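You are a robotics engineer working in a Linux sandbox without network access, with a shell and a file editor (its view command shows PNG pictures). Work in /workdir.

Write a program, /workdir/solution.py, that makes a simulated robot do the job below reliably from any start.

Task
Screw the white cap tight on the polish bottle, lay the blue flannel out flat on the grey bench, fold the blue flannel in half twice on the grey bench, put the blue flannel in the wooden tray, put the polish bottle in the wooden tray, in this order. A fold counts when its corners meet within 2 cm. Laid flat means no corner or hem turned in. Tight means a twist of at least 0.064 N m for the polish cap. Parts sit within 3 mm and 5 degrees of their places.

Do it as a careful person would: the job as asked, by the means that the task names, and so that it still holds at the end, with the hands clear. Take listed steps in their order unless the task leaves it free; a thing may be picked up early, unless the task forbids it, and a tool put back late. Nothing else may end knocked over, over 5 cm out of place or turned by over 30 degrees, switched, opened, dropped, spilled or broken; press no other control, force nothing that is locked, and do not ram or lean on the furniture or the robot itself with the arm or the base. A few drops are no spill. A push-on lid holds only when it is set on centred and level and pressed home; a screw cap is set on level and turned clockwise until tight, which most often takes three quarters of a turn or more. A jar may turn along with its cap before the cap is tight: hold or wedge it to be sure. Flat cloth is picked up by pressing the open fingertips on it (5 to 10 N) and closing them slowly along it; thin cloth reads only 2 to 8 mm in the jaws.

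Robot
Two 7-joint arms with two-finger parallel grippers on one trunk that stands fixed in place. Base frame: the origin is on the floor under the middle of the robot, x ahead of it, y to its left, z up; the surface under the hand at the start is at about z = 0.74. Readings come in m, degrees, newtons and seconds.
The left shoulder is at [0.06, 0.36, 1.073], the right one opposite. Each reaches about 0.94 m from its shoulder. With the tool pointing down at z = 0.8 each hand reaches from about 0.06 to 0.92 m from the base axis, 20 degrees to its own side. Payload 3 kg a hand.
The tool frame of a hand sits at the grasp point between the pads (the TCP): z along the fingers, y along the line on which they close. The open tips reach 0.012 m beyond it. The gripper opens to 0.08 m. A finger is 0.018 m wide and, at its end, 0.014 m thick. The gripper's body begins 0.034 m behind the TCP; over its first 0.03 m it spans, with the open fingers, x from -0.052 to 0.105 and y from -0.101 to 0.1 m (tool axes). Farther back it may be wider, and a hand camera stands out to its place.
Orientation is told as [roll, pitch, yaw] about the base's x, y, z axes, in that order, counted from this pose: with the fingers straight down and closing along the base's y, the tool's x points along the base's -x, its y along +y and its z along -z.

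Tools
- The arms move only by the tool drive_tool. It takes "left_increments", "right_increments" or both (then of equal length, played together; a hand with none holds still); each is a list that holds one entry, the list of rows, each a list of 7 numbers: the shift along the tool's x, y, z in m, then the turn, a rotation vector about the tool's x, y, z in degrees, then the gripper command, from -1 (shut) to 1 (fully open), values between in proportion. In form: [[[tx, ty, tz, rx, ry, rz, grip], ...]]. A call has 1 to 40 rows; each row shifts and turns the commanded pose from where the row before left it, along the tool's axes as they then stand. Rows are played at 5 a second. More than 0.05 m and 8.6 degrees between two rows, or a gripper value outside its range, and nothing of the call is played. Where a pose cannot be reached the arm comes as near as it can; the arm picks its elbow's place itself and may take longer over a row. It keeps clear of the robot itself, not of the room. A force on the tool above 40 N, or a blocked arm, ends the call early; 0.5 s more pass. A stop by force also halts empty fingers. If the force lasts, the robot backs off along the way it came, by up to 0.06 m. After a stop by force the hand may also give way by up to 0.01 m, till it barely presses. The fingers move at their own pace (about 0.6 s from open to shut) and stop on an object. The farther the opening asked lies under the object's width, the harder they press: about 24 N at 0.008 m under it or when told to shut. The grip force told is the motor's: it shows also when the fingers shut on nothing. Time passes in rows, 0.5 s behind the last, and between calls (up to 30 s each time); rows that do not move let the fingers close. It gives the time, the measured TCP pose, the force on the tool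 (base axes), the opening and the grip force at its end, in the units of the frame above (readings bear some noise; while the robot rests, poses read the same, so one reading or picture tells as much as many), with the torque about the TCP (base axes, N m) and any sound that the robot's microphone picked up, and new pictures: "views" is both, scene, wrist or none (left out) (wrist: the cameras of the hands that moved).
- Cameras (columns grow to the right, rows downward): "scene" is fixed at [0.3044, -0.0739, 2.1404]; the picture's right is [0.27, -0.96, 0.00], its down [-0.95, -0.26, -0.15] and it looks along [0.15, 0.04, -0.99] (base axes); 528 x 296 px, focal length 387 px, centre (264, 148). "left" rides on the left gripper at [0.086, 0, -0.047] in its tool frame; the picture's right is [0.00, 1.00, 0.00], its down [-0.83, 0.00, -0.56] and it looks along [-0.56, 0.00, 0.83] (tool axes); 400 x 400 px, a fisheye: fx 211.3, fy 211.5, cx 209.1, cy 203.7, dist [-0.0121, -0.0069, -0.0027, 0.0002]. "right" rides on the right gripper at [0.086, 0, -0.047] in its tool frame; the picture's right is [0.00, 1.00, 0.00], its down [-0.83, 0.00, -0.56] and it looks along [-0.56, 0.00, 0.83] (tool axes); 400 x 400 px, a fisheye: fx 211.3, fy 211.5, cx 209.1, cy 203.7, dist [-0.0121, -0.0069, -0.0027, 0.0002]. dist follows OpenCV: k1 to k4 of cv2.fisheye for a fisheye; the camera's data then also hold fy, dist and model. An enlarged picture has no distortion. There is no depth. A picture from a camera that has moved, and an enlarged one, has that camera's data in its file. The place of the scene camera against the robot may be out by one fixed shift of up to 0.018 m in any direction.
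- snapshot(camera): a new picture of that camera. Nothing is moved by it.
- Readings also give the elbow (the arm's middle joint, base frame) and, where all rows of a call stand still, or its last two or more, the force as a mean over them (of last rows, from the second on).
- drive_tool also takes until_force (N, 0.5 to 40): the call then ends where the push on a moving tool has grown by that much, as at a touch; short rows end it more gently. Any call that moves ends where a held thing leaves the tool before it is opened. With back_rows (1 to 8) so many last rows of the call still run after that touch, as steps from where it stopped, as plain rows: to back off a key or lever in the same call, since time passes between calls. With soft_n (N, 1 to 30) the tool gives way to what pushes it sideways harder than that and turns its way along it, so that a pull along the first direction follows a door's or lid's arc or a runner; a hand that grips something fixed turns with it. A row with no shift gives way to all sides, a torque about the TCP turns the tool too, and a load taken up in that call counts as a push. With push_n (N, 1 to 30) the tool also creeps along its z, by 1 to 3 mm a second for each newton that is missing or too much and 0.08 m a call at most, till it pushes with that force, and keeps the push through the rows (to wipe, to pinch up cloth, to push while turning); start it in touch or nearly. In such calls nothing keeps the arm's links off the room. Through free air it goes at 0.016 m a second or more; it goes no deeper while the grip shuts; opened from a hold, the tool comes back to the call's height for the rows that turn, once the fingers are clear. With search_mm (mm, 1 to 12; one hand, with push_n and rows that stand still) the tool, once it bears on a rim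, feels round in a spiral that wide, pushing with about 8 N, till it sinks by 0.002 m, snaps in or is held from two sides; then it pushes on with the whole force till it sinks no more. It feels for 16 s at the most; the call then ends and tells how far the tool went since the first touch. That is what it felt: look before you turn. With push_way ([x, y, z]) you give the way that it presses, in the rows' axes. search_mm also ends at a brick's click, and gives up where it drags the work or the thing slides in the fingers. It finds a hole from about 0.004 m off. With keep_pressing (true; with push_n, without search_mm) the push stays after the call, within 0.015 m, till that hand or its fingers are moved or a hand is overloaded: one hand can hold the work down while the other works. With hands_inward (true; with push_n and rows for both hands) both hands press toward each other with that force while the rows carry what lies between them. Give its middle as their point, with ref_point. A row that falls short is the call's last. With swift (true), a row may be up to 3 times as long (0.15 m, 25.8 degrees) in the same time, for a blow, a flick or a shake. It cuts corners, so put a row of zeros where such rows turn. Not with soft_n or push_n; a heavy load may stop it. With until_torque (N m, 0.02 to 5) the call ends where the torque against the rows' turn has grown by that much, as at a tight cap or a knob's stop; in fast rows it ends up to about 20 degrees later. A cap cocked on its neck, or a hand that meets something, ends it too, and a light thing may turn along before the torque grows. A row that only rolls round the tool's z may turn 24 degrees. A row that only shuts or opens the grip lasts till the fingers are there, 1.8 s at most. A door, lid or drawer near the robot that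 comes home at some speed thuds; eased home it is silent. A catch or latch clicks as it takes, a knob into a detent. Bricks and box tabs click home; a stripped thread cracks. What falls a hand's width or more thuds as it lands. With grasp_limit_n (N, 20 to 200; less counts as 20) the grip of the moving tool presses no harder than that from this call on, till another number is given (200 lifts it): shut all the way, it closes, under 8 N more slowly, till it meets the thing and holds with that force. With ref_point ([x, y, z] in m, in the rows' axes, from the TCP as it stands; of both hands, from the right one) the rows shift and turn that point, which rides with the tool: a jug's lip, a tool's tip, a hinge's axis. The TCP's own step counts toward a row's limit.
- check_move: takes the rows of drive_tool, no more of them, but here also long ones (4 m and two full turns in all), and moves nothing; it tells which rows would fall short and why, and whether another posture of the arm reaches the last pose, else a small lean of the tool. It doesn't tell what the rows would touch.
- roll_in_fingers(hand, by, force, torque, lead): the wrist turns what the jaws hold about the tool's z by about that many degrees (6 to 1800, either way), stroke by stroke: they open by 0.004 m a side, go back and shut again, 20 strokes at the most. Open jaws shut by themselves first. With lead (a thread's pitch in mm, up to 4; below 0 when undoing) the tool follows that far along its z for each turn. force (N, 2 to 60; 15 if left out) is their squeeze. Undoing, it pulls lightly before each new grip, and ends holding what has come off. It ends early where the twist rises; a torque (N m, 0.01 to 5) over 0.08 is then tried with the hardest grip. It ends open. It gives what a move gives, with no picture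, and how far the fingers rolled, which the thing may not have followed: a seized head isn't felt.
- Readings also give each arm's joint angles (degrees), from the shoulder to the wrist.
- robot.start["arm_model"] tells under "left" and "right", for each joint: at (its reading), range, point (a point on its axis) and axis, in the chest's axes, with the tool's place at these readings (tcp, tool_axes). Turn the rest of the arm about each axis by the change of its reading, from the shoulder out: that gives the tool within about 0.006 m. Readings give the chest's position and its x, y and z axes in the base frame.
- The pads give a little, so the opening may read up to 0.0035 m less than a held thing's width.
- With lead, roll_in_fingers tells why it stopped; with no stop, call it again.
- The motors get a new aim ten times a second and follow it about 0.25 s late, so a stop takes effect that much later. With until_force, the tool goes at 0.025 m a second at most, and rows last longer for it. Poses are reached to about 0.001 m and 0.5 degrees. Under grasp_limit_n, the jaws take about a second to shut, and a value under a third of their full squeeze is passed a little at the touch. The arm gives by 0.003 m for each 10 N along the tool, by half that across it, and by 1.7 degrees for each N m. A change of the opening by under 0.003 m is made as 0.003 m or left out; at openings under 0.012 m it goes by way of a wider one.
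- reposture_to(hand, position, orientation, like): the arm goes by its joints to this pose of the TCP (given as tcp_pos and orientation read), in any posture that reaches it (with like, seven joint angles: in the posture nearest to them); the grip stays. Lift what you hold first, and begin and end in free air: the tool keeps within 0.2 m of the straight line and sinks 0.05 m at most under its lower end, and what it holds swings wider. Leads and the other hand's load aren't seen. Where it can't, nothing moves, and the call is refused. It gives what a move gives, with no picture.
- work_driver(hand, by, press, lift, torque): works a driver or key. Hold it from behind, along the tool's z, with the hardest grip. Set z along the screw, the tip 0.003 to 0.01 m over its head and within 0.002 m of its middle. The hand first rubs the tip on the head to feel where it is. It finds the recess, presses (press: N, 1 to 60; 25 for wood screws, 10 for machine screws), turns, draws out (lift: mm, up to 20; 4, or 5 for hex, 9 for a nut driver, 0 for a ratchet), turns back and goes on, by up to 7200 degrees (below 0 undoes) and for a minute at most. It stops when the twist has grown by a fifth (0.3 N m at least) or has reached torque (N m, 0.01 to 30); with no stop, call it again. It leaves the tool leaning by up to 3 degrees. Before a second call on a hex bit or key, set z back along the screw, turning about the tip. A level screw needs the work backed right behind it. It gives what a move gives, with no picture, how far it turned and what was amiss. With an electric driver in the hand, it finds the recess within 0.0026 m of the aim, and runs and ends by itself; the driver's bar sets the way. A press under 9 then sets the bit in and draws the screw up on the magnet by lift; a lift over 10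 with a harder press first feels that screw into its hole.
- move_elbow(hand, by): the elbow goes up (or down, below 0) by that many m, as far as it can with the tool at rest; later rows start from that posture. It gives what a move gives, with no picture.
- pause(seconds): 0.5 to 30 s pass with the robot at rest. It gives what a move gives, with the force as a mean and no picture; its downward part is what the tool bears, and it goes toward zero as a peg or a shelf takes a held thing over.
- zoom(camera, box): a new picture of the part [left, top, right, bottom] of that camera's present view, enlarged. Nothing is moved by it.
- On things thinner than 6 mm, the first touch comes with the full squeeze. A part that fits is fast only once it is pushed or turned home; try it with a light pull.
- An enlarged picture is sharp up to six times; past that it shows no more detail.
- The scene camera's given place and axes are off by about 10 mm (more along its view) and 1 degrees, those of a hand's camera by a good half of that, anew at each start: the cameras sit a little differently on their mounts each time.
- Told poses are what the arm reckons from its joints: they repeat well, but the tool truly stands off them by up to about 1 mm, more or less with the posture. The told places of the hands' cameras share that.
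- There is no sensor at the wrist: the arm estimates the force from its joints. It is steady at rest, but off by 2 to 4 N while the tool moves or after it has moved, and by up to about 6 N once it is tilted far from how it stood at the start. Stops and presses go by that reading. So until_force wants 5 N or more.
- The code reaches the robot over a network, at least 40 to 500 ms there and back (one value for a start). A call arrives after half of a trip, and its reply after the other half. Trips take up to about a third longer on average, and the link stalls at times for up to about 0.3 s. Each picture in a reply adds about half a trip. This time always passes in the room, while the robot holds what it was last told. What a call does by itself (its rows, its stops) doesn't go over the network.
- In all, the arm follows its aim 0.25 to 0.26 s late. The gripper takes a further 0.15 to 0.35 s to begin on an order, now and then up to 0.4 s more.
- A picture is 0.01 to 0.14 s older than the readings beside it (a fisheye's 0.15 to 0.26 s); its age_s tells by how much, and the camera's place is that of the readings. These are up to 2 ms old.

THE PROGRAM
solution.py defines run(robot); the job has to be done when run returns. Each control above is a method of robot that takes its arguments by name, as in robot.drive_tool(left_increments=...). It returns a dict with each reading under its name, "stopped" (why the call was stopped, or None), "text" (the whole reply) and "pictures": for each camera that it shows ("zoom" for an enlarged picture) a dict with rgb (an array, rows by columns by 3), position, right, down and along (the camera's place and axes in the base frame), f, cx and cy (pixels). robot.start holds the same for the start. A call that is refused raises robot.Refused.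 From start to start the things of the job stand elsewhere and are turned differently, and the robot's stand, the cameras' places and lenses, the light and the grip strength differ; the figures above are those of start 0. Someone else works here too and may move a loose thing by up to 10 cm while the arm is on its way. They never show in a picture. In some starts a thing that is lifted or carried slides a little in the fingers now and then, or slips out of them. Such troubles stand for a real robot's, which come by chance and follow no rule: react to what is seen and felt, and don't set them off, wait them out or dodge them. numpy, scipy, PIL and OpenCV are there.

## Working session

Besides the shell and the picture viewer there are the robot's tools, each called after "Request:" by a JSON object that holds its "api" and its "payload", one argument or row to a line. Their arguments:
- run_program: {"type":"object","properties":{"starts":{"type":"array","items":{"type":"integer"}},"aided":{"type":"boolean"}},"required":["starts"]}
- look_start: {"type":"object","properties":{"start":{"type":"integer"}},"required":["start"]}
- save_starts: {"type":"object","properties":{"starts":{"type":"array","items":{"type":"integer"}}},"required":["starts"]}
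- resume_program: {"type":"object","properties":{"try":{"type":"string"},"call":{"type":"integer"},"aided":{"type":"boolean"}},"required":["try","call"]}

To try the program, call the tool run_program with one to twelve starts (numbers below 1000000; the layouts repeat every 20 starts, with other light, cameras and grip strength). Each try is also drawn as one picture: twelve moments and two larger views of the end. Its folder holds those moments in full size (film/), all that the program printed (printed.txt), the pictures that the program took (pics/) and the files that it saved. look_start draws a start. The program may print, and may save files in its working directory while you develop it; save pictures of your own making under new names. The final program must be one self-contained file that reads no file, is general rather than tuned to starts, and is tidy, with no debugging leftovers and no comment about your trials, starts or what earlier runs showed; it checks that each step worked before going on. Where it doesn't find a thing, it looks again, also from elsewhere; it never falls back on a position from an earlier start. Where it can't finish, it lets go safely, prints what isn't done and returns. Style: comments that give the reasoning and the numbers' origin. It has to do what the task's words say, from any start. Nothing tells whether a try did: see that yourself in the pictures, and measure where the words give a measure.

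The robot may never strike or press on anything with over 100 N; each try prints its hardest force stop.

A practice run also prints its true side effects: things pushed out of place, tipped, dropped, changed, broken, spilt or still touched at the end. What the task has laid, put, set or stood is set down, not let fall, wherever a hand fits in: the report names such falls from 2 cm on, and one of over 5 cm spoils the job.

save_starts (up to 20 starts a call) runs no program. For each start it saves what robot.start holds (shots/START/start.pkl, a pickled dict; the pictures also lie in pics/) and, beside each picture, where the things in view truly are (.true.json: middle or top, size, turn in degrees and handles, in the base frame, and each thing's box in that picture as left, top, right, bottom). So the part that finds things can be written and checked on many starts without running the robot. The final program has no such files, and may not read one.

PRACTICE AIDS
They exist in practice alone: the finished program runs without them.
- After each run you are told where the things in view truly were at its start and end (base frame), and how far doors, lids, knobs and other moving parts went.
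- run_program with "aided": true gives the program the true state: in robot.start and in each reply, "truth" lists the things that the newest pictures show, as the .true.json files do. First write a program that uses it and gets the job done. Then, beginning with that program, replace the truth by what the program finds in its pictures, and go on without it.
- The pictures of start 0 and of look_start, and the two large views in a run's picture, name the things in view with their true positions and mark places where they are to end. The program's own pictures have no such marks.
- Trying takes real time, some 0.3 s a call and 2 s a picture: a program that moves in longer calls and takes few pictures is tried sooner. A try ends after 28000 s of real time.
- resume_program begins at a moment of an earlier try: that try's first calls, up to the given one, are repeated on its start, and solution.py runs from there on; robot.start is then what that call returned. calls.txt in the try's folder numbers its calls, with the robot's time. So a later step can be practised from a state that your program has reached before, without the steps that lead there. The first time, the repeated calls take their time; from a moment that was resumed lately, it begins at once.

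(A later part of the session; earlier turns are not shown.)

Request:
{"api": "run_program", "payload": {
  "starts": [1040,1041,1042,1043,1044,1045,1046,1048,1049,1050,1051,1052],
  "aided": true
}}

```text
start 1040: the program ran to its end; ended at 433 s after 181 calls; force stops 0; side effects: none; picture: runs/095_start1040/film.png
truly, at the start (base frame, m): polish bottle middle [0.394, -0.174, 0.792], turned -141.0 degrees; polish cap middle [0.394, -0.019, 0.748], turned 93.0 degrees; blue flannel middle [0.525, -0.335, 0.76], its own corners [[0.427, -0.298, 0.741], [0.526, -0.342, 0.741], [0.657, -0.385, 0.745], [0.472, -0.205, 0.742]], 30% lying open; grey bench top [0.745, 0.118, 0.74], turned -90.0 degrees; care tray top [0.637, -0.014, 0.745], turned -102.0 degrees; white power plug middle [0.463, 0.181, 0.745], turned -168.0 degrees; black power plug middle [0.513, 0.188, 0.745], turned -170.0 degrees; orange patch plug middle [0.413, 0.222, 0.746], turned -160.0 degrees; white power lead middle [0.463, 0.29, 0.742]; wooden tray middle [0.637, -0.014, 0.752], turned -102.0 degrees; blue patch plug middle [0.363, 0.305, 0.746], turned -162.0 degrees; orange patch lead middle [0.413, 0.325, 0.743]
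truly, at the end (base frame, m): polish bottle middle [0.716, 0.02, 0.797], turned -126.0 degrees; polish cap middle [0.716, 0.02, 0.845], turned -75.0 degrees; blue flannel middle [0.578, -0.008, 0.75], its own corners [[0.482, -0.08, 0.748], [0.484, -0.081, 0.75], [0.488, -0.083, 0.753], [0.489, -0.08, 0.746]], 26% lying open; grey bench top [0.745, 0.118, 0.74], turned -90.0 degrees; care tray top [0.637, -0.014, 0.745], turned -102.0 degrees; wooden tray middle [0.637, -0.014, 0.752], turned -102.0 degrees; red wire reel middle [1.065, -0.015, 0.765], turned -90.0 degrees; yellow wire reel middle [1.095, -0.115, 0.765], turned -90.0 degrees; tailpiece middle [0.675, -0.765, 0.747], turned -94.0 degrees; saddle bridge middle [0.675, -0.83, 0.746], turned -85.0 degrees

start 1041: the program ran to its end; ended at 494 s after 205 calls; force stops 1, the hardest at 40 N; side effects: none; picture: runs/095_start1041/film.png
truly, at the start (base frame, m): polish bottle middle [0.41, 0.143, 0.792], turned 175.0 degrees; polish cap middle [0.323, -0.166, 0.748], turned -79.0 degrees; blue flannel middle [0.58, -0.366, 0.763], its own corners [[0.465, -0.386, 0.742], [0.584, -0.436, 0.741], [0.711, -0.37, 0.742], [0.541, -0.248, 0.742]], 26% lying open; grey bench top [0.745, 0.118, 0.74], turned -90.0 degrees; care tray top [0.617, 0.022, 0.745], turned -88.0 degrees; black power plug middle [0.513, 0.188, 0.745], turned -170.0 degrees; wooden tray middle [0.617, 0.022, 0.752], turned -88.0 degrees; white power plug middle [0.463, 0.181, 0.745], turned -168.0 degrees; orange patch plug middle [0.413, 0.222, 0.746], turned -160.0 degrees; white power lead middle [0.463, 0.29, 0.742]; black power lead middle [0.513, 0.34, 0.742]
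truly, at the end (base frame, m): polish bottle middle [0.687, 0.075, 0.797], turned -144.0 degrees; polish cap middle [0.687, 0.075, 0.845], turned 173.0 degrees; blue flannel middle [0.559, 0.016, 0.751], its own corners [[0.487, -0.079, 0.748], [0.49, -0.079, 0.749], [0.495, -0.081, 0.755], [0.492, -0.079, 0.746]], 25% lying open; grey bench top [0.745, 0.118, 0.74], turned -90.0 degrees; care tray top [0.617, 0.022, 0.745], turned -88.0 degrees; wooden tray middle [0.617, 0.022, 0.752], turned -88.0 degrees; red wire reel middle [1.065, -0.015, 0.765], turned -90.0 degrees; black power plug middle [0.513, 0.188, 0.745], turned -170.0 degrees; white power plug middle [0.463, 0.181, 0.745], turned -168.0 degrees; tailpiece middle [0.675, -0.765, 0.747], turned -94.0 degrees; yellow wire reel middle [1.095, -0.115, 0.765], turned -90.0 degrees; saddle bridge middle [0.675, -0.83, 0.746], turned -85.0 degrees; black power lead middle [0.513, 0.34, 0.742]; white power lead middle [0.463, 0.29, 0.742]; orange patch plug middle [0.413, 0.222, 0.746], turned -160.0 degrees

start 1042: the program ran to its end; ended at 650 s after 269 calls; force stops 0; side effects: none; picture: runs/095_start1042/film.png
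truly, at the start (base frame, m): polish bottle middle [0.516, -0.016, 0.792], turned 176.0 degrees; polish cap middle [0.501, 0.063, 0.748], turned 168.0 degrees; blue flannel middle [0.626, -0.328, 0.762], its own corners [[0.529, -0.381, 0.741], [0.64, -0.357, 0.741], [0.775, -0.292, 0.741], [0.554, -0.227, 0.741]], 30% lying open; grey bench top [0.795, 0.168, 0.74], turned -90.0 degrees; care tray top [0.748, 0.082, 0.745], turned -91.0 degrees; black power plug middle [0.563, 0.238, 0.745], turned -170.0 degrees; white power plug middle [0.513, 0.231, 0.745], turned -168.0 degrees; orange patch plug middle [0.463, 0.272, 0.746], turned -160.0 degrees; white power lead middle [0.513, 0.34, 0.742]; black power lead middle [0.563, 0.39, 0.742]; orange patch lead middle [0.463, 0.375, 0.743]; blue patch plug middle [0.413, 0.355, 0.746], turned -162.0 degrees; white power plug middle [0.513, 0.449, 0.745], turned -167.0 degrees; wooden tray middle [0.748, 0.082, 0.752], turned -91.0 degrees; orange patch plug middle [0.463, 0.478, 0.746], turned -160.0 degrees; pedalboard middle [0.706, 0.535, 0.78], turned -90.0 degrees
truly, at the end (base frame, m): polish bottle middle [0.831, 0.128, 0.797], turned -160.0 degrees; polish cap middle [0.831, 0.128, 0.845], turned 22.0 degrees; blue flannel middle [0.691, 0.073, 0.749], its own corners [[0.621, -0.018, 0.762], [0.624, -0.027, 0.746], [0.618, -0.027, 0.751], [0.623, -0.019, 0.755]], 26% lying open; grey bench top [0.795, 0.168, 0.74], turned -90.0 degrees; care tray top [0.748, 0.082, 0.745], turned -91.0 degrees; wooden tray middle [0.748, 0.082, 0.752], turned -91.0 degrees; black power plug middle [0.563, 0.238, 0.745], turned -170.0 degrees; red wire reel middle [1.115, 0.035, 0.765], turned -90.0 degrees; black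 power lead middle [0.563, 0.39, 0.742]; wiring chart middle [0.933, 0.535, 0.948], turned -90.0 degrees; white power lead middle [0.513, 0.34, 0.742]; yellow wire reel middle [1.145, -0.065, 0.765], turned -90.0 degrees; tailpiece middle [0.725, -0.715, 0.747], turned -94.0 degrees; saddle bridge middle [0.725, -0.78, 0.746], turned -85.0 degrees

start 1043: the program ran to its end; ended at 429 s after 179 calls; force stops 0; side effects: none; picture: runs/095_start1043/film.png
truly, at the start (base frame, m): polish bottle middle [0.44, 0.304, 0.792], turned -131.0 degrees; polish cap middle [0.459, -0.03, 0.748], turned -88.0 degrees; blue flannel middle [0.628, -0.258, 0.763], its own corners [[0.536, -0.249, 0.741], [0.633, -0.281, 0.741], [0.773, -0.258, 0.741], [0.571, -0.128, 0.742]], 29% lying open; grey bench top [0.845, 0.218, 0.74], turned -90.0 degrees; care tray top [0.712, 0.104, 0.745], turned -87.0 degrees; orange patch plug middle [0.513, 0.322, 0.746], turned -160.0 degrees; blue patch plug middle [0.463, 0.405, 0.746], turned -162.0 degrees; white power plug middle [0.563, 0.281, 0.745], turned -168.0 degrees; orange patch lead middle [0.513, 0.425, 0.743]; white power lead middle [0.563, 0.39, 0.742]; wooden tray middle [0.712, 0.104, 0.752], turned -87.0 degrees; black power plug middle [0.613, 0.288, 0.745], turned -170.0 degrees; black power lead middle [0.613, 0.44, 0.742]; orange patch plug middle [0.513, 0.528, 0.746], turned -160.0 degrees; white power plug middle [0.563, 0.499, 0.745], turned -167.0 degrees
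truly, at the end (base frame, m): polish bottle middle [0.793, 0.157, 0.797], turned -109.0 degrees; polish cap middle [0.793, 0.157, 0.845], turned 156.0 degrees; blue flannel middle [0.658, 0.097, 0.75], its own corners [[0.588, 0.004, 0.747], [0.588, -0.001, 0.749], [0.592, -0.001, 0.757], [0.601, -0.008, 0.746]], 26% lying open; grey bench top [0.845, 0.218, 0.74], turned -90.0 degrees; care tray top [0.712, 0.104, 0.745], turned -87.0 degrees; wooden tray middle [0.712, 0.104, 0.752], turned -87.0 degrees; black power plug middle [0.613, 0.288, 0.745], turned -170.0 degrees; white power plug middle [0.563, 0.281, 0.745], turned -168.0 degrees; red wire reel middle [1.165, 0.085, 0.765], turned -90.0 degrees; white power lead middle [0.563, 0.39, 0.742]; orange patch plug middle [0.513, 0.322, 0.746], turned -160.0 degrees; black power lead middle [0.613, 0.44, 0.742]

start 1044: the program ran to its end; ended at 394 s after 179 calls; force stops 0; side effects: none; picture: runs/095_start1044/film.png
truly, at the start (base frame, m): polish bottle middle [0.369, -0.094, 0.792], turned 57.0 degrees; polish cap middle [0.367, -0.018, 0.748], turned -88.0 degrees; blue flannel middle [0.528, -0.339, 0.76], its own corners [[0.443, -0.304, 0.741], [0.52, -0.339, 0.741], [0.641, -0.416, 0.741], [0.529, -0.196, 0.742]], 27% lying open; grey bench top [0.745, 0.118, 0.74], turned -90.0 degrees; care tray top [0.617, -0.018, 0.745], turned -87.0 degrees; black power plug middle [0.513, 0.188, 0.745], turned -170.0 degrees; white power plug middle [0.463, 0.181, 0.745], turned -168.0 degrees; wooden tray middle [0.617, -0.018, 0.752], turned -87.0 degrees; orange patch plug middle [0.413, 0.222, 0.746], turned -160.0 degrees; white power lead middle [0.463, 0.29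, 0.742]; black power lead middle [0.513, 0.34, 0.742]; orange patch lead middle [0.413, 0.325, 0.743]; blue patch plug middle [0.363, 0.305, 0.746], turned -162.0 degrees; white power plug middle [0.463, 0.399, 0.745], turned -167.0 degrees; pedalboard middle [0.656, 0.485, 0.78], turned -90.0 degrees
truly, at the end (base frame, m): polish bottle middle [0.383, 0.068, 0.792], turned 87.0 degrees; polish cap middle [0.383, 0.068, 0.84], turned 102.0 degrees; blue flannel middle [0.528, -0.339, 0.76], its own corners [[0.443, -0.304, 0.741], [0.52, -0.339, 0.741], [0.641, -0.416, 0.741], [0.529, -0.196, 0.742]], 27% lying open; grey bench top [0.745, 0.118, 0.74], turned -90.0 degrees; care tray top [0.617, -0.018, 0.745], turned -87.0 degrees; white power plug middle [0.463, 0.181, 0.745], turned -168.0 degrees; orange patch plug middle [0.413, 0.222, 0.746], turned -160.0 degrees; black power plug middle [0.513, 0.188, 0.745], turned -170.0 degrees; blue patch plug middle [0.363, 0.665, 0.746], turned -162.0 degrees; white power lead middle [0.463, 0.29, 0.742]; orange patch lead middle [0.413, 0.645, 0.743]; orange patch plug middle [0.413, 0.542, 0.746], turned -160.0 degrees; black power lead middle [0.463, 0.63, 0.742]; blue patch plug middle [0.363, 0.305, 0.746], turned -162.0 degrees; orange patch lead middle [0.413, 0.325, 0.743]; orange patch plug middle [0.413, 0.748, 0.746], turned -160.0 degrees

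start 1045: the program ran to its end; ended at 477 s after 164 calls; force stops 0; side effects: none; picture: runs/095_start1045/film.png
truly, at the start (base frame, m): polish bottle middle [0.4, 0.237, 0.792], turned 36.0 degrees; polish cap middle [0.41, 0.013, 0.748], turned 6.0 degrees; blue flannel middle [0.506, -0.22, 0.761], its own corners [[0.414, -0.228, 0.741], [0.495, -0.26, 0.741], [0.653, -0.213, 0.742], [0.443, -0.087, 0.741]], 26% lying open; grey bench top [0.695, 0.268, 0.74], turned -90.0 degrees; care tray top [0.633, 0.154, 0.745], turned -90.0 degrees; black power plug middle [0.463, 0.338, 0.745], turned -170.0 degrees; white power plug middle [0.413, 0.331, 0.745], turned -168.0 degrees; white power lead middle [0.413, 0.44, 0.742]; orange patch plug middle [0.363, 0.372, 0.746], turned -160.0 degrees; black power lead middle [0.463, 0.49, 0.742]; wooden tray middle [0.633, 0.154, 0.752], turned -90.0 degrees; orange patch lead middle [0.363, 0.475, 0.743]; blue patch plug middle [0.313, 0.455, 0.746], turned -162.0 degrees; white power plug middle [0.413, 0.549, 0.745], turned -167.0 degrees
truly, at the end (base frame, m): polish bottle middle [0.708, 0.207, 0.797], turned 92.0 degrees; polish cap middle [0.708, 0.207, 0.845], turned -104.0 degrees; blue flannel middle [0.575, 0.155, 0.75], its own corners [[0.501, 0.06, 0.75], [0.504, 0.062, 0.759], [0.508, 0.06, 0.76], [0.509, 0.061, 0.746]], 25% lying open; grey bench top [0.695, 0.268, 0.74], turned -90.0 degrees; care tray top [0.634, 0.156, 0.745], turned -90.0 degrees; wooden tray middle [0.634, 0.156, 0.752], turned -90.0 degrees; red wire reel middle [1.015, 0.135, 0.765], turned -90.0 degrees; yellow wire reel middle [1.045, 0.035, 0.765], turned -90.0 degrees; saddle bridge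 middle [0.625, -0.68, 0.746], turned -85.0 degrees; tailpiece middle [0.625, -0.615, 0.747], turned -94.0 degrees; pickup ring middle [0.745, -0.678, 0.744], turned -92.0 degrees

start 1046: the program ran to its end; ended at 467 s after 187 calls; force stops 0; side effects: none; picture: runs/095_start1046/film.png
truly, at the start (base frame, m): polish bottle middle [0.388, -0.249, 0.792], turned -69.0 degrees; polish cap middle [0.295, 0.136, 0.748], turned -64.0 degrees; blue flannel middle [0.446, -0.411, 0.761], its own corners [[0.353, -0.383, 0.741], [0.434, -0.452, 0.741], [0.58, -0.476, 0.741], [0.445, -0.323, 0.742]], 27% lying open; grey bench top [0.695, 0.068, 0.74], turned -90.0 degrees; care tray top [0.507, -0.062, 0.745], turned -84.0 degrees; wooden tray middle [0.507, -0.062, 0.752], turned -84.0 degrees; black power plug middle [0.463, 0.138, 0.745], turned -170.0 degrees; white power plug middle [0.413, 0.131, 0.745], turned -168.0 degrees; orange patch plug middle [0.363, 0.172, 0.746], turned -160.0 degrees; white power lead middle [0.413, 0.24, 0.742]; black power lead middle [0.463, 0.29, 0.742]; orange patch lead middle [0.363, 0.275, 0.743]; blue patch plug middle [0.313, 0.255, 0.746], turned -162.0 degrees
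truly, at the end (base frame, m): polish bottle middle [0.569, -0.006, 0.797], turned -17.0 degrees; polish cap middle [0.569, -0.006, 0.845], turned 107.0 degrees; blue flannel middle [0.446, -0.072, 0.751], its own corners [[0.375, -0.169, 0.749], [0.378, -0.17, 0.756], [0.381, -0.17, 0.76], [0.384, -0.169, 0.746]], 25% lying open; grey bench top [0.695, 0.068, 0.74], turned -90.0 degrees; care tray top [0.507, -0.062, 0.745], turned -84.0 degrees; orange patch lead middle [0.363, 0.595, 0.743]; orange patch plug middle [0.363, 0.698, 0.746], turned -160.0 degrees; wooden tray middle [0.507, -0.062, 0.752], turned -84.0 degrees; black power lead middle [0.413, 0.58, 0.742]; white power lead middle [0.463, 0.63, 0.742]; orange patch plug middle [0.363, 0.492, 0.746], turned -160.0 degrees; black power plug middle [0.413, 0.732, 0.745], turned -170.0 degrees; black power plug middle [0.463, 0.138, 0.745], turned -170.0 degrees; white power plug middle [0.463, 0.521, 0.745], turned -168.0 degrees; white power plug middle [0.463, 0.739, 0.745], turned -167.0 degrees; white power plug middle [0.413, 0.131, 0.745], turned -168.0 degrees

start 1048: the program ran to its end; ended at 478 s after 194 calls; force stops 0; side effects: none; picture: runs/095_start1048/film.png
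truly, at the start (base frame, m): polish bottle middle [0.403, 0.234, 0.792], turned 45.0 degrees; polish cap middle [0.438, 0.05, 0.748], turned -119.0 degrees; blue flannel middle [0.472, -0.076, 0.764], its own corners [[0.365, -0.058, 0.741], [0.463, -0.117, 0.745], [0.582, -0.109, 0.741], [0.419, 0.05, 0.759]], 26% lying open; grey bench top [0.695, 0.368, 0.74], turned -90.0 degrees; care tray top [0.619, 0.265, 0.745], turned -88.0 degrees; white power plug middle [0.413, 0.431, 0.745], turned -168.0 degrees; black power plug middle [0.463, 0.438, 0.745], turned -170.0 degrees; orange patch plug middle [0.363, 0.472, 0.746], turned -160.0 degrees; white power lead middle [0.413, 0.54, 0.742]; orange patch lead middle [0.363, 0.575, 0.743]; blue patch plug middle [0.313, 0.555, 0.746], turned -162.0 degrees; black power lead middle [0.463, 0.59, 0.742]; wooden tray middle [0.619, 0.265, 0.752], turned -88.0 degrees; white power plug middle [0.413, 0.649, 0.745], turned -167.0 degrees; orange patch plug middle [0.363, 0.678, 0.746], turned -160.0 degrees; string stock case middle [1.025, -0.125, 0.8], turned -96.0 degrees
truly, at the end (base frame, m): polish bottle middle [0.699, 0.319, 0.797], turned 105.0 degrees; polish cap middle [0.699, 0.319, 0.845], turned 134.0 degrees; blue flannel middle [0.565, 0.265, 0.752], its own corners [[0.487, 0.176, 0.747], [0.487, 0.172, 0.751], [0.492, 0.174, 0.756], [0.491, 0.175, 0.746]], 24% lying open; grey bench top [0.695, 0.368, 0.74], turned -90.0 degrees; care tray top [0.619, 0.265, 0.745], turned -88.0 degrees; wooden tray middle [0.619, 0.265, 0.752], turned -88.0 degrees; red wire reel middle [1.015, 0.235, 0.765], turned -90.0 degrees; yellow wire reel middle [1.045, 0.135, 0.765], turned -90.0 degrees; saddle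 bridge middle [0.625, -0.58, 0.746], turned -85.0 degrees; tailpiece middle [0.625, -0.515, 0.747], turned -94.0 degrees; wiring chart middle [0.834, 0.735, 0.948], turned -90.0 degrees

start 1049: the program ran to its end; ended at 894 s after 433 calls; force stops 2, the hardest at 40 N; side effects: care flannel is still touched; picture: runs/095_start1049/film.png
truly, at the start (base frame, m): polish bottle middle [0.487, 0.132, 0.792], turned -23.0 degrees; polish cap middle [0.476, 0.044, 0.748], turned -137.0 degrees; blue flannel middle [0.569, -0.316, 0.759], its own corners [[0.478, -0.305, 0.741], [0.571, -0.332, 0.741], [0.723, -0.343, 0.741], [0.52, -0.197, 0.744]], 30% lying open; grey bench top [0.795, 0.168, 0.74], turned -90.0 degrees; care tray top [0.721, 0.029, 0.745], turned -92.0 degrees; black power plug middle [0.563, 0.238, 0.745], turned -170.0 degrees; white power plug middle [0.513, 0.231, 0.745], turned -168.0 degrees; white power lead middle [0.513, 0.34, 0.742]; black power lead middle [0.563, 0.39, 0.742]; orange patch plug middle [0.463, 0.272, 0.746], turned -160.0 degrees; orange patch lead middle [0.463, 0.375, 0.743]; white power plug middle [0.513, 0.449, 0.745], turned -167.0 degrees; blue patch plug middle [0.413, 0.355, 0.746], turned -162.0 degrees; pedalboard middle [0.706, 0.535, 0.78], turned -90.0 degrees; orange patch plug middle [0.463, 0.478, 0.746], turned -160.0 degrees; black power plug middle [0.513, 0.528, 0.745], turned -170.0 degrees
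truly, at the end (base frame, m): polish bottle middle [0.496, 0.124, 0.792], turned 3.0 degrees; polish cap middle [0.496, 0.124, 0.84], turned 79.0 degrees; blue flannel middle [0.615, -0.294, 0.749], its own corners [[0.634, -0.232, 0.745], [0.691, -0.429, 0.741], [0.388, -0.347, 0.741], [0.535, -0.095, 0.745]], 71% lying open; grey bench top [0.795, 0.168, 0.74], turned -90.0 degrees; care tray top [0.721, 0.029, 0.745], turned -92.0 degrees; wooden tray middle [0.721, 0.029, 0.752], turned -92.0 degrees; blue patch plug middle [0.413, 0.715, 0.746], turned -162.0 degrees; orange patch plug middle [0.463, 0.592, 0.746], turned -160.0 degrees; blue patch lead middle [0.413, 0.535, 0.743]; orange patch lead middle [0.463, 0.695, 0.743]; black power lead middle [0.513, 0.68, 0.742]; black power plug middle [0.513, 0.528, 0.745], turned -170.0 degrees; orange patch plug middle [0.463, 0.478, 0.746], turned -160.0 degrees; orange patch plug middle [0.463, 0.798, 0.746], turned -160.0 degrees; white power plug middle [0.563, 0.621, 0.745], turned -168.0 degrees; black power plug middle [0.563, 0.542, 0.745], turned -170.0 degrees

start 1050: the program ran to its end; ended at 404 s after 175 calls; force stops 0; side effects: none; picture: runs/095_start1050/film.png
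truly, at the start (base frame, m): polish bottle middle [0.317, 0.033, 0.792], turned -2.0 degrees; polish cap middle [0.322, -0.068, 0.748], turned -65.0 degrees; blue flannel middle [0.526, -0.468, 0.763], its own corners [[0.434, -0.427, 0.75], [0.52, -0.464, 0.741], [0.678, -0.508, 0.741], [0.494, -0.341, 0.741]], 29% lying open; grey bench top [0.695, 0.068, 0.74], turned -90.0 degrees; care tray top [0.544, -0.04, 0.745], turned -93.0 degrees; black power plug middle [0.463, 0.138, 0.745], turned -170.0 degrees; wiring chart middle [0.834, 0.435, 0.948], turned -90.0 degrees; wooden tray middle [0.544, -0.04, 0.752], turned -93.0 degrees; white power plug middle [0.413, 0.131, 0.745], turned -168.0 degrees; black power lead middle [0.463, 0.29, 0.742]; white power lead middle [0.413, 0.24, 0.742]; pedalboard middle [0.606, 0.435, 0.78], turned -90.0 degrees; orange patch plug middle [0.363, 0.172, 0.746], turned -160.0 degrees
truly, at the end (base frame, m): polish bottle middle [0.618, 0.006, 0.797], turned 139.0 degrees; polish cap middle [0.618, 0.006, 0.845], turned -97.0 degrees; blue flannel middle [0.489, -0.041, 0.751], its own corners [[0.409, -0.126, 0.748], [0.403, -0.127, 0.75], [0.403, -0.126, 0.757], [0.42, -0.137, 0.746]], 26% lying open; grey bench top [0.695, 0.068, 0.74], turned -90.0 degrees; care tray top [0.544, -0.04, 0.745], turned -93.0 degrees; wooden tray middle [0.544, -0.04, 0.752], turned -93.0 degrees; black power plug middle [0.463, 0.138, 0.745], turned -170.0 degrees; red wire reel middle [1.015, -0.065, 0.765], turned -90.0 degrees; tailpiece middle [0.625, -0.815, 0.747], turned -94.0 degrees; white power plug middle [0.413, 0.131, 0.745], turned -168.0 degrees; saddle bridge middle [0.625, -0.88, 0.746], turned -85.0 degrees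; yellow wire reel middle [1.045, -0.165, 0.765], turned -90.0 degrees; orange patch plug middle [0.363, 0.172, 0.746], turned -160.0 degrees

start 1051: the program ran to its end; ended at 878 s after 364 calls; force stops 0; side effects: none; picture: runs/095_start1051/film.png
truly, at the start (base frame, m): polish bottle middle [0.545, -0.062, 0.792], turned 104.0 degrees; polish cap middle [0.501, 0.181, 0.748], turned 133.0 degrees; blue flannel middle [0.634, -0.283, 0.763], its own corners [[0.533, -0.323, 0.741], [0.627, -0.351, 0.742], [0.698, -0.315, 0.786], [0.608, -0.183, 0.741]], 24% lying open; grey bench top [0.845, 0.218, 0.74], turned -90.0 degrees; care tray top [0.766, 0.106, 0.745], turned -79.0 degrees; white power plug middle [0.563, 0.281, 0.745], turned -168.0 degrees; black power plug middle [0.613, 0.288, 0.745], turned -170.0 degrees; orange patch plug middle [0.513, 0.322, 0.746], turned -160.0 degrees; wooden tray middle [0.766, 0.106, 0.752], turned -79.0 degrees; white power lead middle [0.563, 0.39, 0.742]; orange patch lead middle [0.513, 0.425, 0.743]; blue patch plug middle [0.463, 0.405, 0.746], turned -162.0 degrees; black power lead middle [0.613, 0.44, 0.742]; white power plug middle [0.563, 0.499, 0.745], turned -167.0 degrees
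truly, at the end (base frame, m): polish bottle middle [0.541, 0.168, 0.769], turned 100.0 degrees; polish cap middle [0.588, 0.17, 0.777], turned -77.0 degrees; blue flannel middle [0.716, 0.09, 0.749], its own corners [[0.658, -0.015, 0.75], [0.658, -0.014, 0.752], [0.666, -0.017, 0.754], [0.663, -0.013, 0.746]], 26% lying open; grey bench top [0.845, 0.218, 0.74], turned -90.0 degrees; care tray top [0.767, 0.106, 0.745], turned -79.0 degrees; blue patch lead middle [0.463, 0.585, 0.743]; orange patch plug middle [0.513, 0.642, 0.746], turned -160.0 degrees; blue patch plug middle [0.463, 0.765, 0.746], turned -162.0 degrees; orange patch plug middle [0.513, 0.528, 0.746], turned -160.0 degrees; orange patch lead middle [0.513, 0.745, 0.743]; blue patch plug middle [0.463, 0.405, 0.746], turned -162.0 degrees; black power lead middle [0.563, 0.73, 0.742]; white power plug middle [0.563, 0.499, 0.745], turned -167.0 degrees; orange patch lead middle [0.513, 0.425, 0.743]; black power plug middle [0.613, 0.592, 0.745], turned -170.0 degrees; orange patch plug middle [0.513, 0.848, 0.746], turned -160.0 degrees

start 1052: the program ran to its end; ended at 541 s after 205 calls; force stops 1, the hardest at 40 N; side effects: none; picture: runs/095_start1052/film.png
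truly, at the start (base frame, m): polish bottle middle [0.501, 0.05, 0.792], turned -123.0 degrees; polish cap middle [0.529, -0.101, 0.748], turned -112.0 degrees; blue flannel middle [0.675, -0.376, 0.76], its own corners [[0.578, -0.386, 0.741], [0.66, -0.435, 0.752], [0.844, -0.366, 0.741], [0.605, -0.249, 0.741]], 31% lying open; grey bench top [0.845, 0.118, 0.74], turned -90.0 degrees; care tray top [0.751, 0.013, 0.745], turned -85.0 degrees; black power plug middle [0.613, 0.188, 0.745], turned -170.0 degrees; white power plug middle [0.563, 0.181, 0.745], turned -168.0 degrees; orange patch plug middle [0.513, 0.222, 0.746], turned -160.0 degrees; wooden tray middle [0.751, 0.013, 0.752], turned -85.0 degrees; white power lead middle [0.563, 0.29, 0.742]; black power lead middle [0.613, 0.34, 0.742]; orange patch lead middle [0.513, 0.325, 0.743]; blue patch plug middle [0.463, 0.305, 0.746], turned -162.0 degrees; white power plug middle [0.563, 0.399, 0.745], turned -167.0 degrees
truly, at the end (base frame, m): polish bottle middle [0.508, 0.056, 0.792], turned -73.0 degrees; polish cap middle [0.508, 0.056, 0.84], turned 133.0 degrees; blue flannel middle [0.698, -0.032, 0.757], its own corners [[0.627, -0.105, 0.747], [0.616, -0.106, 0.748], [0.617, -0.109, 0.752], [0.641, -0.12, 0.746]], 20% lying open; grey bench top [0.845, 0.118, 0.74], turned -90.0 degrees; care tray top [0.749, -0.096, 0.745], turned -85.0 degrees; orange patch plug middle [0.513, 0.542, 0.746], turned -160.0 degrees; blue patch lead middle [0.463, 0.485, 0.743]; black power lead middle [0.563, 0.63, 0.742]; black power plug middle [0.563, 0.478, 0.745], turned -170.0 degrees; orange patch plug middle [0.513, 0.428, 0.746], turned -160.0 degrees; white power plug middle [0.613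, 0.571, 0.745], turned -168.0 degrees; white power lead middle [0.613, 0.68, 0.742]; wooden tray middle [0.749, -0.096, 0.752], turned -85.0 degrees; black power plug middle [0.613, 0.492, 0.745], turned -170.0 degrees; white power plug middle [0.563, 0.399, 0.745], turned -167.0 degrees; blue patch plug middle [0.463, 0.305, 0.746], turned -162.0 degrees
```

```bash
cd /workdir; python3 dev/st.py '095*' 'fold_|scoop|slid|tray' 'trouble|outside|twill'; grep -H -E "FAILED|Not done" runs/095*/log.txt
```

```text
== 095_start1040
  # trouble stopped in row 16 (left hand): the held thing left the tool; the commanded pose is now the measured one
 fold_once 0.52 top7 z3,3,1,1 0-3 (-1,8) 1-2 (0,6) w29.7
  # twill 0.0035462458463104613 0.00039676780656963017
 fold_again 0.27 top17 z2,4,6,1 (-2,6) (-2,5) (-2,3) at (335,-208) MAX 6 w34.3
 slid    0.26 top17 z2,4,6,1 (-7,-1) (-5,-1) (-3,-1) at (432,-336) MAX 7 w79.9
 scoop   0.22 top35 z2,4,6,1 (-6,0) (-5,-1) (-2,-1) at (426,-340) MAX 6 w14.5
 tray    0.26 top25 z8,10,13,6 (-7,0) (-5,-1) (-1,-3) at (489,-80) MAX 8 w20.5
  # outside -0.010815230828497141 [0.161, 0.194, 0.004] [0.004, 0.003, 0.003, 0.008]
== 095_start1041
  # trouble stopped in row 8 (left hand): the force on the tool passed its limit at 40 N (the readings are from after the stop); the commanded pose is now the mea
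 fold_once 0.5 top6 z3,4,1,1 0-3 (-1,6) 1-2 (2,6) w29.5
  # twill 0.003767343902071776 0.00047981617067242117
 fold_again 0.26 top16 z3,5,9,1 (-1,6) (0,3) (-2,-1) at (337,-152) MAX 9 w33.7
 slid    0.26 top16 z3,5,10,1 (-6,-1) (-3,-1) (1,-2) at (499,-343) MAX 9 w80.1
 scoop   0.21 top45 z3,5,10,1 (-5,0) (-3,0) (1,-1) at (495,-344) MAX 9 w7.7
 tray    0.25 top33 z8,9,15,6 (-5,0) (-2,0) (3,-2) at (492,-79) MAX 10 w29.9
  # outside -0.01310059588901201 [0.158, 0.192, 0.007] [0.006, 0.005, 0.004, 0.007]
== 095_start1042
 fold_once 0.51 top11 z1,1,6,8 0-3 (-3,-8) 1-2 (3,-4) w30.2
  # twill 0.003845956599680281 0.00048742444963339305
 fold_again 0.26 top18 z15,1,5,7 (-1,-3) (3,0) (-1,4) at (377,-88) MAX 14 w33.7
 slid    0.26 top17 z15,1,5,8 (3,-1) (0,3) (-4,0) at (603,-278) MAX 14 w79.9
 scoop   0.21 top42 z17,1,5,11 (2,3) (-1,2) (-4,-1) at (613,-290) MAX 16 w6.4
 tray    0.26 top22 z22,6,11,15 (-2,1) (1,-8) (-5,-8) at (623,-19) MAX 18 w30.4
  # outside -0.0033331616312987367 [0.159, 0.199, 0.002] [0.003, 0.001, 0.001, 0.001]
== 095_start1043
  # trouble the cap is not where it was
 fold_once 0.52 top7 z2,4,1,1 0-3 (-8,6) 1-2 (-2,4) w29.6
  # twill 0.0035434810988985575 0.00023842262958072852
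 fold_again 0.26 top20 z2,4,10,1 (-9,6) (-14,7) (-11,3) at (441,-71) MAX 15 w33.5
 slid    0.26 top19 z2,4,10,1 (-5,-9) (-6,-14) (-2,-12) at (600,-253) MAX 15 w79.6
 scoop   0.22 top59 z2,4,10,1 (-5,-8) (-5,-15) (-2,-13) at (599,-251) MAX 16 w4.7
 tray    0.26 top34 z7,9,17,6 (-13,12) (-13,7) (-9,7) at (601,-8) MAX 17 w29.6
  # outside -0.010971765092023786 [0.162, 0.204, 0.002] [0.002, 0.007, 0.003, 0.004]
== 095_start1044
  # trouble the jaws do not hold what they should
  # trouble stopped in row 6 (left hand): the held thing left the tool; the commanded pose is now the measured one
  # trouble stopped in row 4 (left hand): the held thing left the tool; the commanded pose is now the measured one
  # trouble the cap does not stand upright
  # trouble stopped in row 3 (left hand): the held thing left the tool; the commanded pose is now the measured one
  # trouble the jaws do not hold what they should
  # trouble the jaws do not hold what they should
  # trouble the jaws do not hold what they should
  # trouble the bottle is not where it was
  # trouble the bottle is not where it was
  # trouble the bottle is not where it was
  # trouble the bottle is not where it was
  # trouble the bottle is not where it was
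  # trouble the bottle is not where it was
  # trouble the bottle is not where it was
  # trouble the bottle is not where it was
  FAILED the cap is not screwed on
== 095_start1045
 fold_once 0.5 top10 z5,3,1,1 0-3 (-4,11) 1-2 (1,5) w30.3
  # twill 0.003382398385357151 0.00037739279225442623
 fold_again 0.26 top16 z3,10,11,1 (-4,9) (-2,8) (-3,5) at (295,-10) MAX 12 w34.3
 slid    0.26 top16 z3,11,12,1 (-9,-4) (-7,-1) (-4,-3) at (498,-197) MAX 12 w80.0
 scoop   0.22 top43 z4,11,12,1 (-9,-4) (-7,-1) (-4,-3) at (499,-205) MAX 12 w8.5
 tray    0.25 top33 z10,19,20,6 (-8,-1) (-5,1) (-1,-1) at (509,61) MAX 14 w30.3
  # outside -0.010529934688614212 [0.16, 0.195, 0.006] [0.005, 0.005, 0.003, 0.013]
== 095_start1046
 fold_once 0.5 top7 z4,3,1,1 0-3 (-3,9) 1-2 (1,8) w30.0
  # twill 0.003681971179278966 0.0005932967145533401
 fold_again 0.26 top17 z5,8,13,1 (-3,8) (-3,6) (-4,2) at (290,-243) MAX 12 w34.4
 slid    0.26 top17 z5,8,13,1 (-8,-3) (-6,-4) (-2,-5) at (412,-431) MAX 13 w79.5
 scoop   0.22 top45 z4,8,13,1 (-8,-4) (-5,-4) (-2,-5) at (411,-433) MAX 13 w7.2
 tray    0.25 top34 z9,16,20,6 (-9,0) (-6,-1) (-3,-1) at (384,-169) MAX 14 w30.5
  # outside -0.007596578641630797 [0.161, 0.192, 0.009] [0.005, 0.001, 0.003, 0.008]
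== 095_start1048
 fold_once 0.51 top10 z8,5,1,1 0-3 (-2,3) 1-2 (1,4) w29.7
  # twill 0.0034998606122137164 0.00045015670490350325
 fold_again 0.26 top18 z3,6,10,1 (-2,2) (-5,3) (-5,-2) at (291,101) MAX 10 w33.8
 slid    0.26 top19 z3,6,11,1 (-2,-2) (-2,-6) (4,-5) at (488,-92) MAX 11 w79.6
 scoop   0.22 top41 z3,6,10,1 (-2,-2) (-3,-6) (3,-6) at (485,-93) MAX 11 w7.1
 tray    0.24 top42 z7,11,16,6 (-4,1) (-4,-3) (1,-1) at (491,175) MAX 10 w29.7
  # outside -0.009457760641472468 [0.161, 0.184, 0.01] [0.0, 0.001, 0.004, 0.011]
== 095_start1049
 fold_once 0.52 top17 z2,1,1,1 0-3 (-4,-9) 1-2 (34,-14) w30.4
  # twill 0.003008809408605406 0.0004190246504309407
 fold_again 0.41 top38 z8,22,1,1 0-3 (-5,-21) 1-2 (51,291) w34.6
  # trouble a fold of the flannel has not come out even
  # trouble stopped in row 16 (right hand): the held thing left the tool; the commanded pose is now the measured one
  # trouble the flannel is not where it was
  FAILED time limit
== 095_start1050
 fold_once 0.51 top8 z8,4,1,1 0-3 (-6,8) 1-2 (0,5) w29.9
  # twill 0.0034593391718634706 0.0004089931738446187
 fold_again 0.26 top19 z2,4,9,1 (-6,7) (-9,12) (-9,10) at (296,-211) MAX 15 w33.7
 slid    0.26 top19 z2,4,10,1 (-8,-5) (-13,-8) (-10,-8) at (399,-386) MAX 15 w79.7
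 scoop   0.22 top48 z2,4,10,1 (-7,-6) (-12,-9) (-10,-9) at (400,-390) MAX 16 w6.6
 tray    0.26 top26 z8,10,17,6 (-11,11) (-17,10) (-17,11) at (420,-137) MAX 23 w19.7
  # outside -0.011436308802305908 [0.162, 0.201, 0.004] [0.003, 0.009, 0.002, 0.002]
== 095_start1051
  # trouble stopped in row 5 (left hand): the held thing left the tool; the commanded pose is now the measured one
 fold_once 0.51 top11 z6,11,1,1 0-3 (-2,7) 1-2 (0,4) w30.4
  # twill 0.0034050760348721225 0.0005079081084458616
 fold_again 0.26 top17 z6,8,8,1 (-3,5) (-1,6) (-4,-1) at (428,-89) MAX 9 w34.4
 slid    0.26 top16 z6,7,9,1 (-5,-4) (-5,-2) (3,-5) at (705,-270) MAX 9 w79.6
 scoop   0.22 top36 z6,8,9,1 (-5,-3) (-5,-1) (3,-4) at (708,-280) MAX 9 w14.2
 tray    0.26 top25 z10,12,14,6 (-6,-2) (-5,-1) (3,-4) at (663,-13) MAX 10 w30.4
  # outside -0.010283850614618853 [0.158, 0.202, 0.001] [0.004, 0.006, 0.003, 0.003]
  # trouble stopped in row 5 (left hand): the held thing left the tool; the commanded pose is now the measured one
  # trouble stopped in row 6 (left hand): the held thing left the tool; the commanded pose is now the measured one
  FAILED the bottle is not to be seen
== 095_start1052
 fold_once 0.51 top7 z2,5,1,1 0-3 (-4,6) 1-2 (0,3) w30.4
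  # twill 0.0037122632773856617 0.0006852804507772455
 fold_again 0.26 top20 z2,3,8,1 (-4,5) (-4,16) (-3,15) at (439,-163) MAX 16 w34.0
 slid    0.26 top21 z2,4,9,1 (-4,-4) (-15,-4) (-14,-4) at (660,-350) MAX 16 w79.9
 scoop   0.22 top35 z2,4,9,1 (-5,-5) (-16,-5) (-15,-5) at (661,-357) MAX 17 w12.9
 tray    0.23 top55 z8,9,13,6 (-13,20) (-24,22) (-24,22) at (643,-63) MAX 33 w30.4
  # outside 0.020463572299562804 [0.164, 0.185, 0.004] [0.008, 0.024, 0.006, 0.011]
 slid    0.23 top55 z8,9,13,6 (-13,20) (-24,22) (-24,22) at (643,-63) MAX 33
  # trouble a finger has come down on the tray's rim
 tray    0.23 top51 z8,9,13,6 (-13,20) (-24,22) (-24,22) at (643,-63) MAX 33 w40.3
  # outside 0.016607028901060805 [0.163, 0.184, 0.006] [0.007, 0.024, 0.005, 0.011]
 slid    0.23 top51 z8,9,13,6 (-13,20) (-24,22) (-24,22) at (643,-63) MAX 33
 scoop   0.19 top70 z17,19,21,14 (-16,17) (-28,17) (-27,10) at (672,-81) MAX 33 w8.3
 tray    0.2 top72 z7,8,12,6 (-14,16) (-25,14) (-23,8) at (655,-85) MAX 28 w20.5
  # outside 0.026968335071680283 [0.164, 0.154, 0.003] [0.007, 0.012, 0.004, 0.01]
 slid    0.2 top72 z7,8,12,6 (-14,16) (-25,14) (-23,8) at (655,-85) MAX 28
 scoop   0.18 top72 z17,19,22,15 (-15,15) (-26,12) (-22,8) at (668,-115) MAX 28 w8.6
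 tray    0.2 top66 z7,8,12,6 (-14,15) (-25,14) (-24,11) at (641,-120) MAX 28 w20.5
  # outside 0.04019912923285349 [0.163, 0.159, 0.003] [0.001, 0.016, 0.003, 0.021]
  FAILED the flannel does not lie in the tray
runs/095_start1044/log.txt:FAILED the cap is not screwed on
runs/095_start1044/log.txt:Not done: screw the cap on; lay the flannel flat; fold the flannel twice; put the flannel in the tray; put the bottle in the tray
runs/095_start1049/log.txt:FAILED time limit
runs/095_start1051/log.txt:FAILED the bottle is not to be seen
runs/095_start1051/log.txt:Not done: put the bottle in the tray
runs/095_start1052/log.txt:FAILED the flannel does not lie in the tray
runs/095_start1052/log.txt:Not done: put the flannel in the tray; put the bottle in the tray
```

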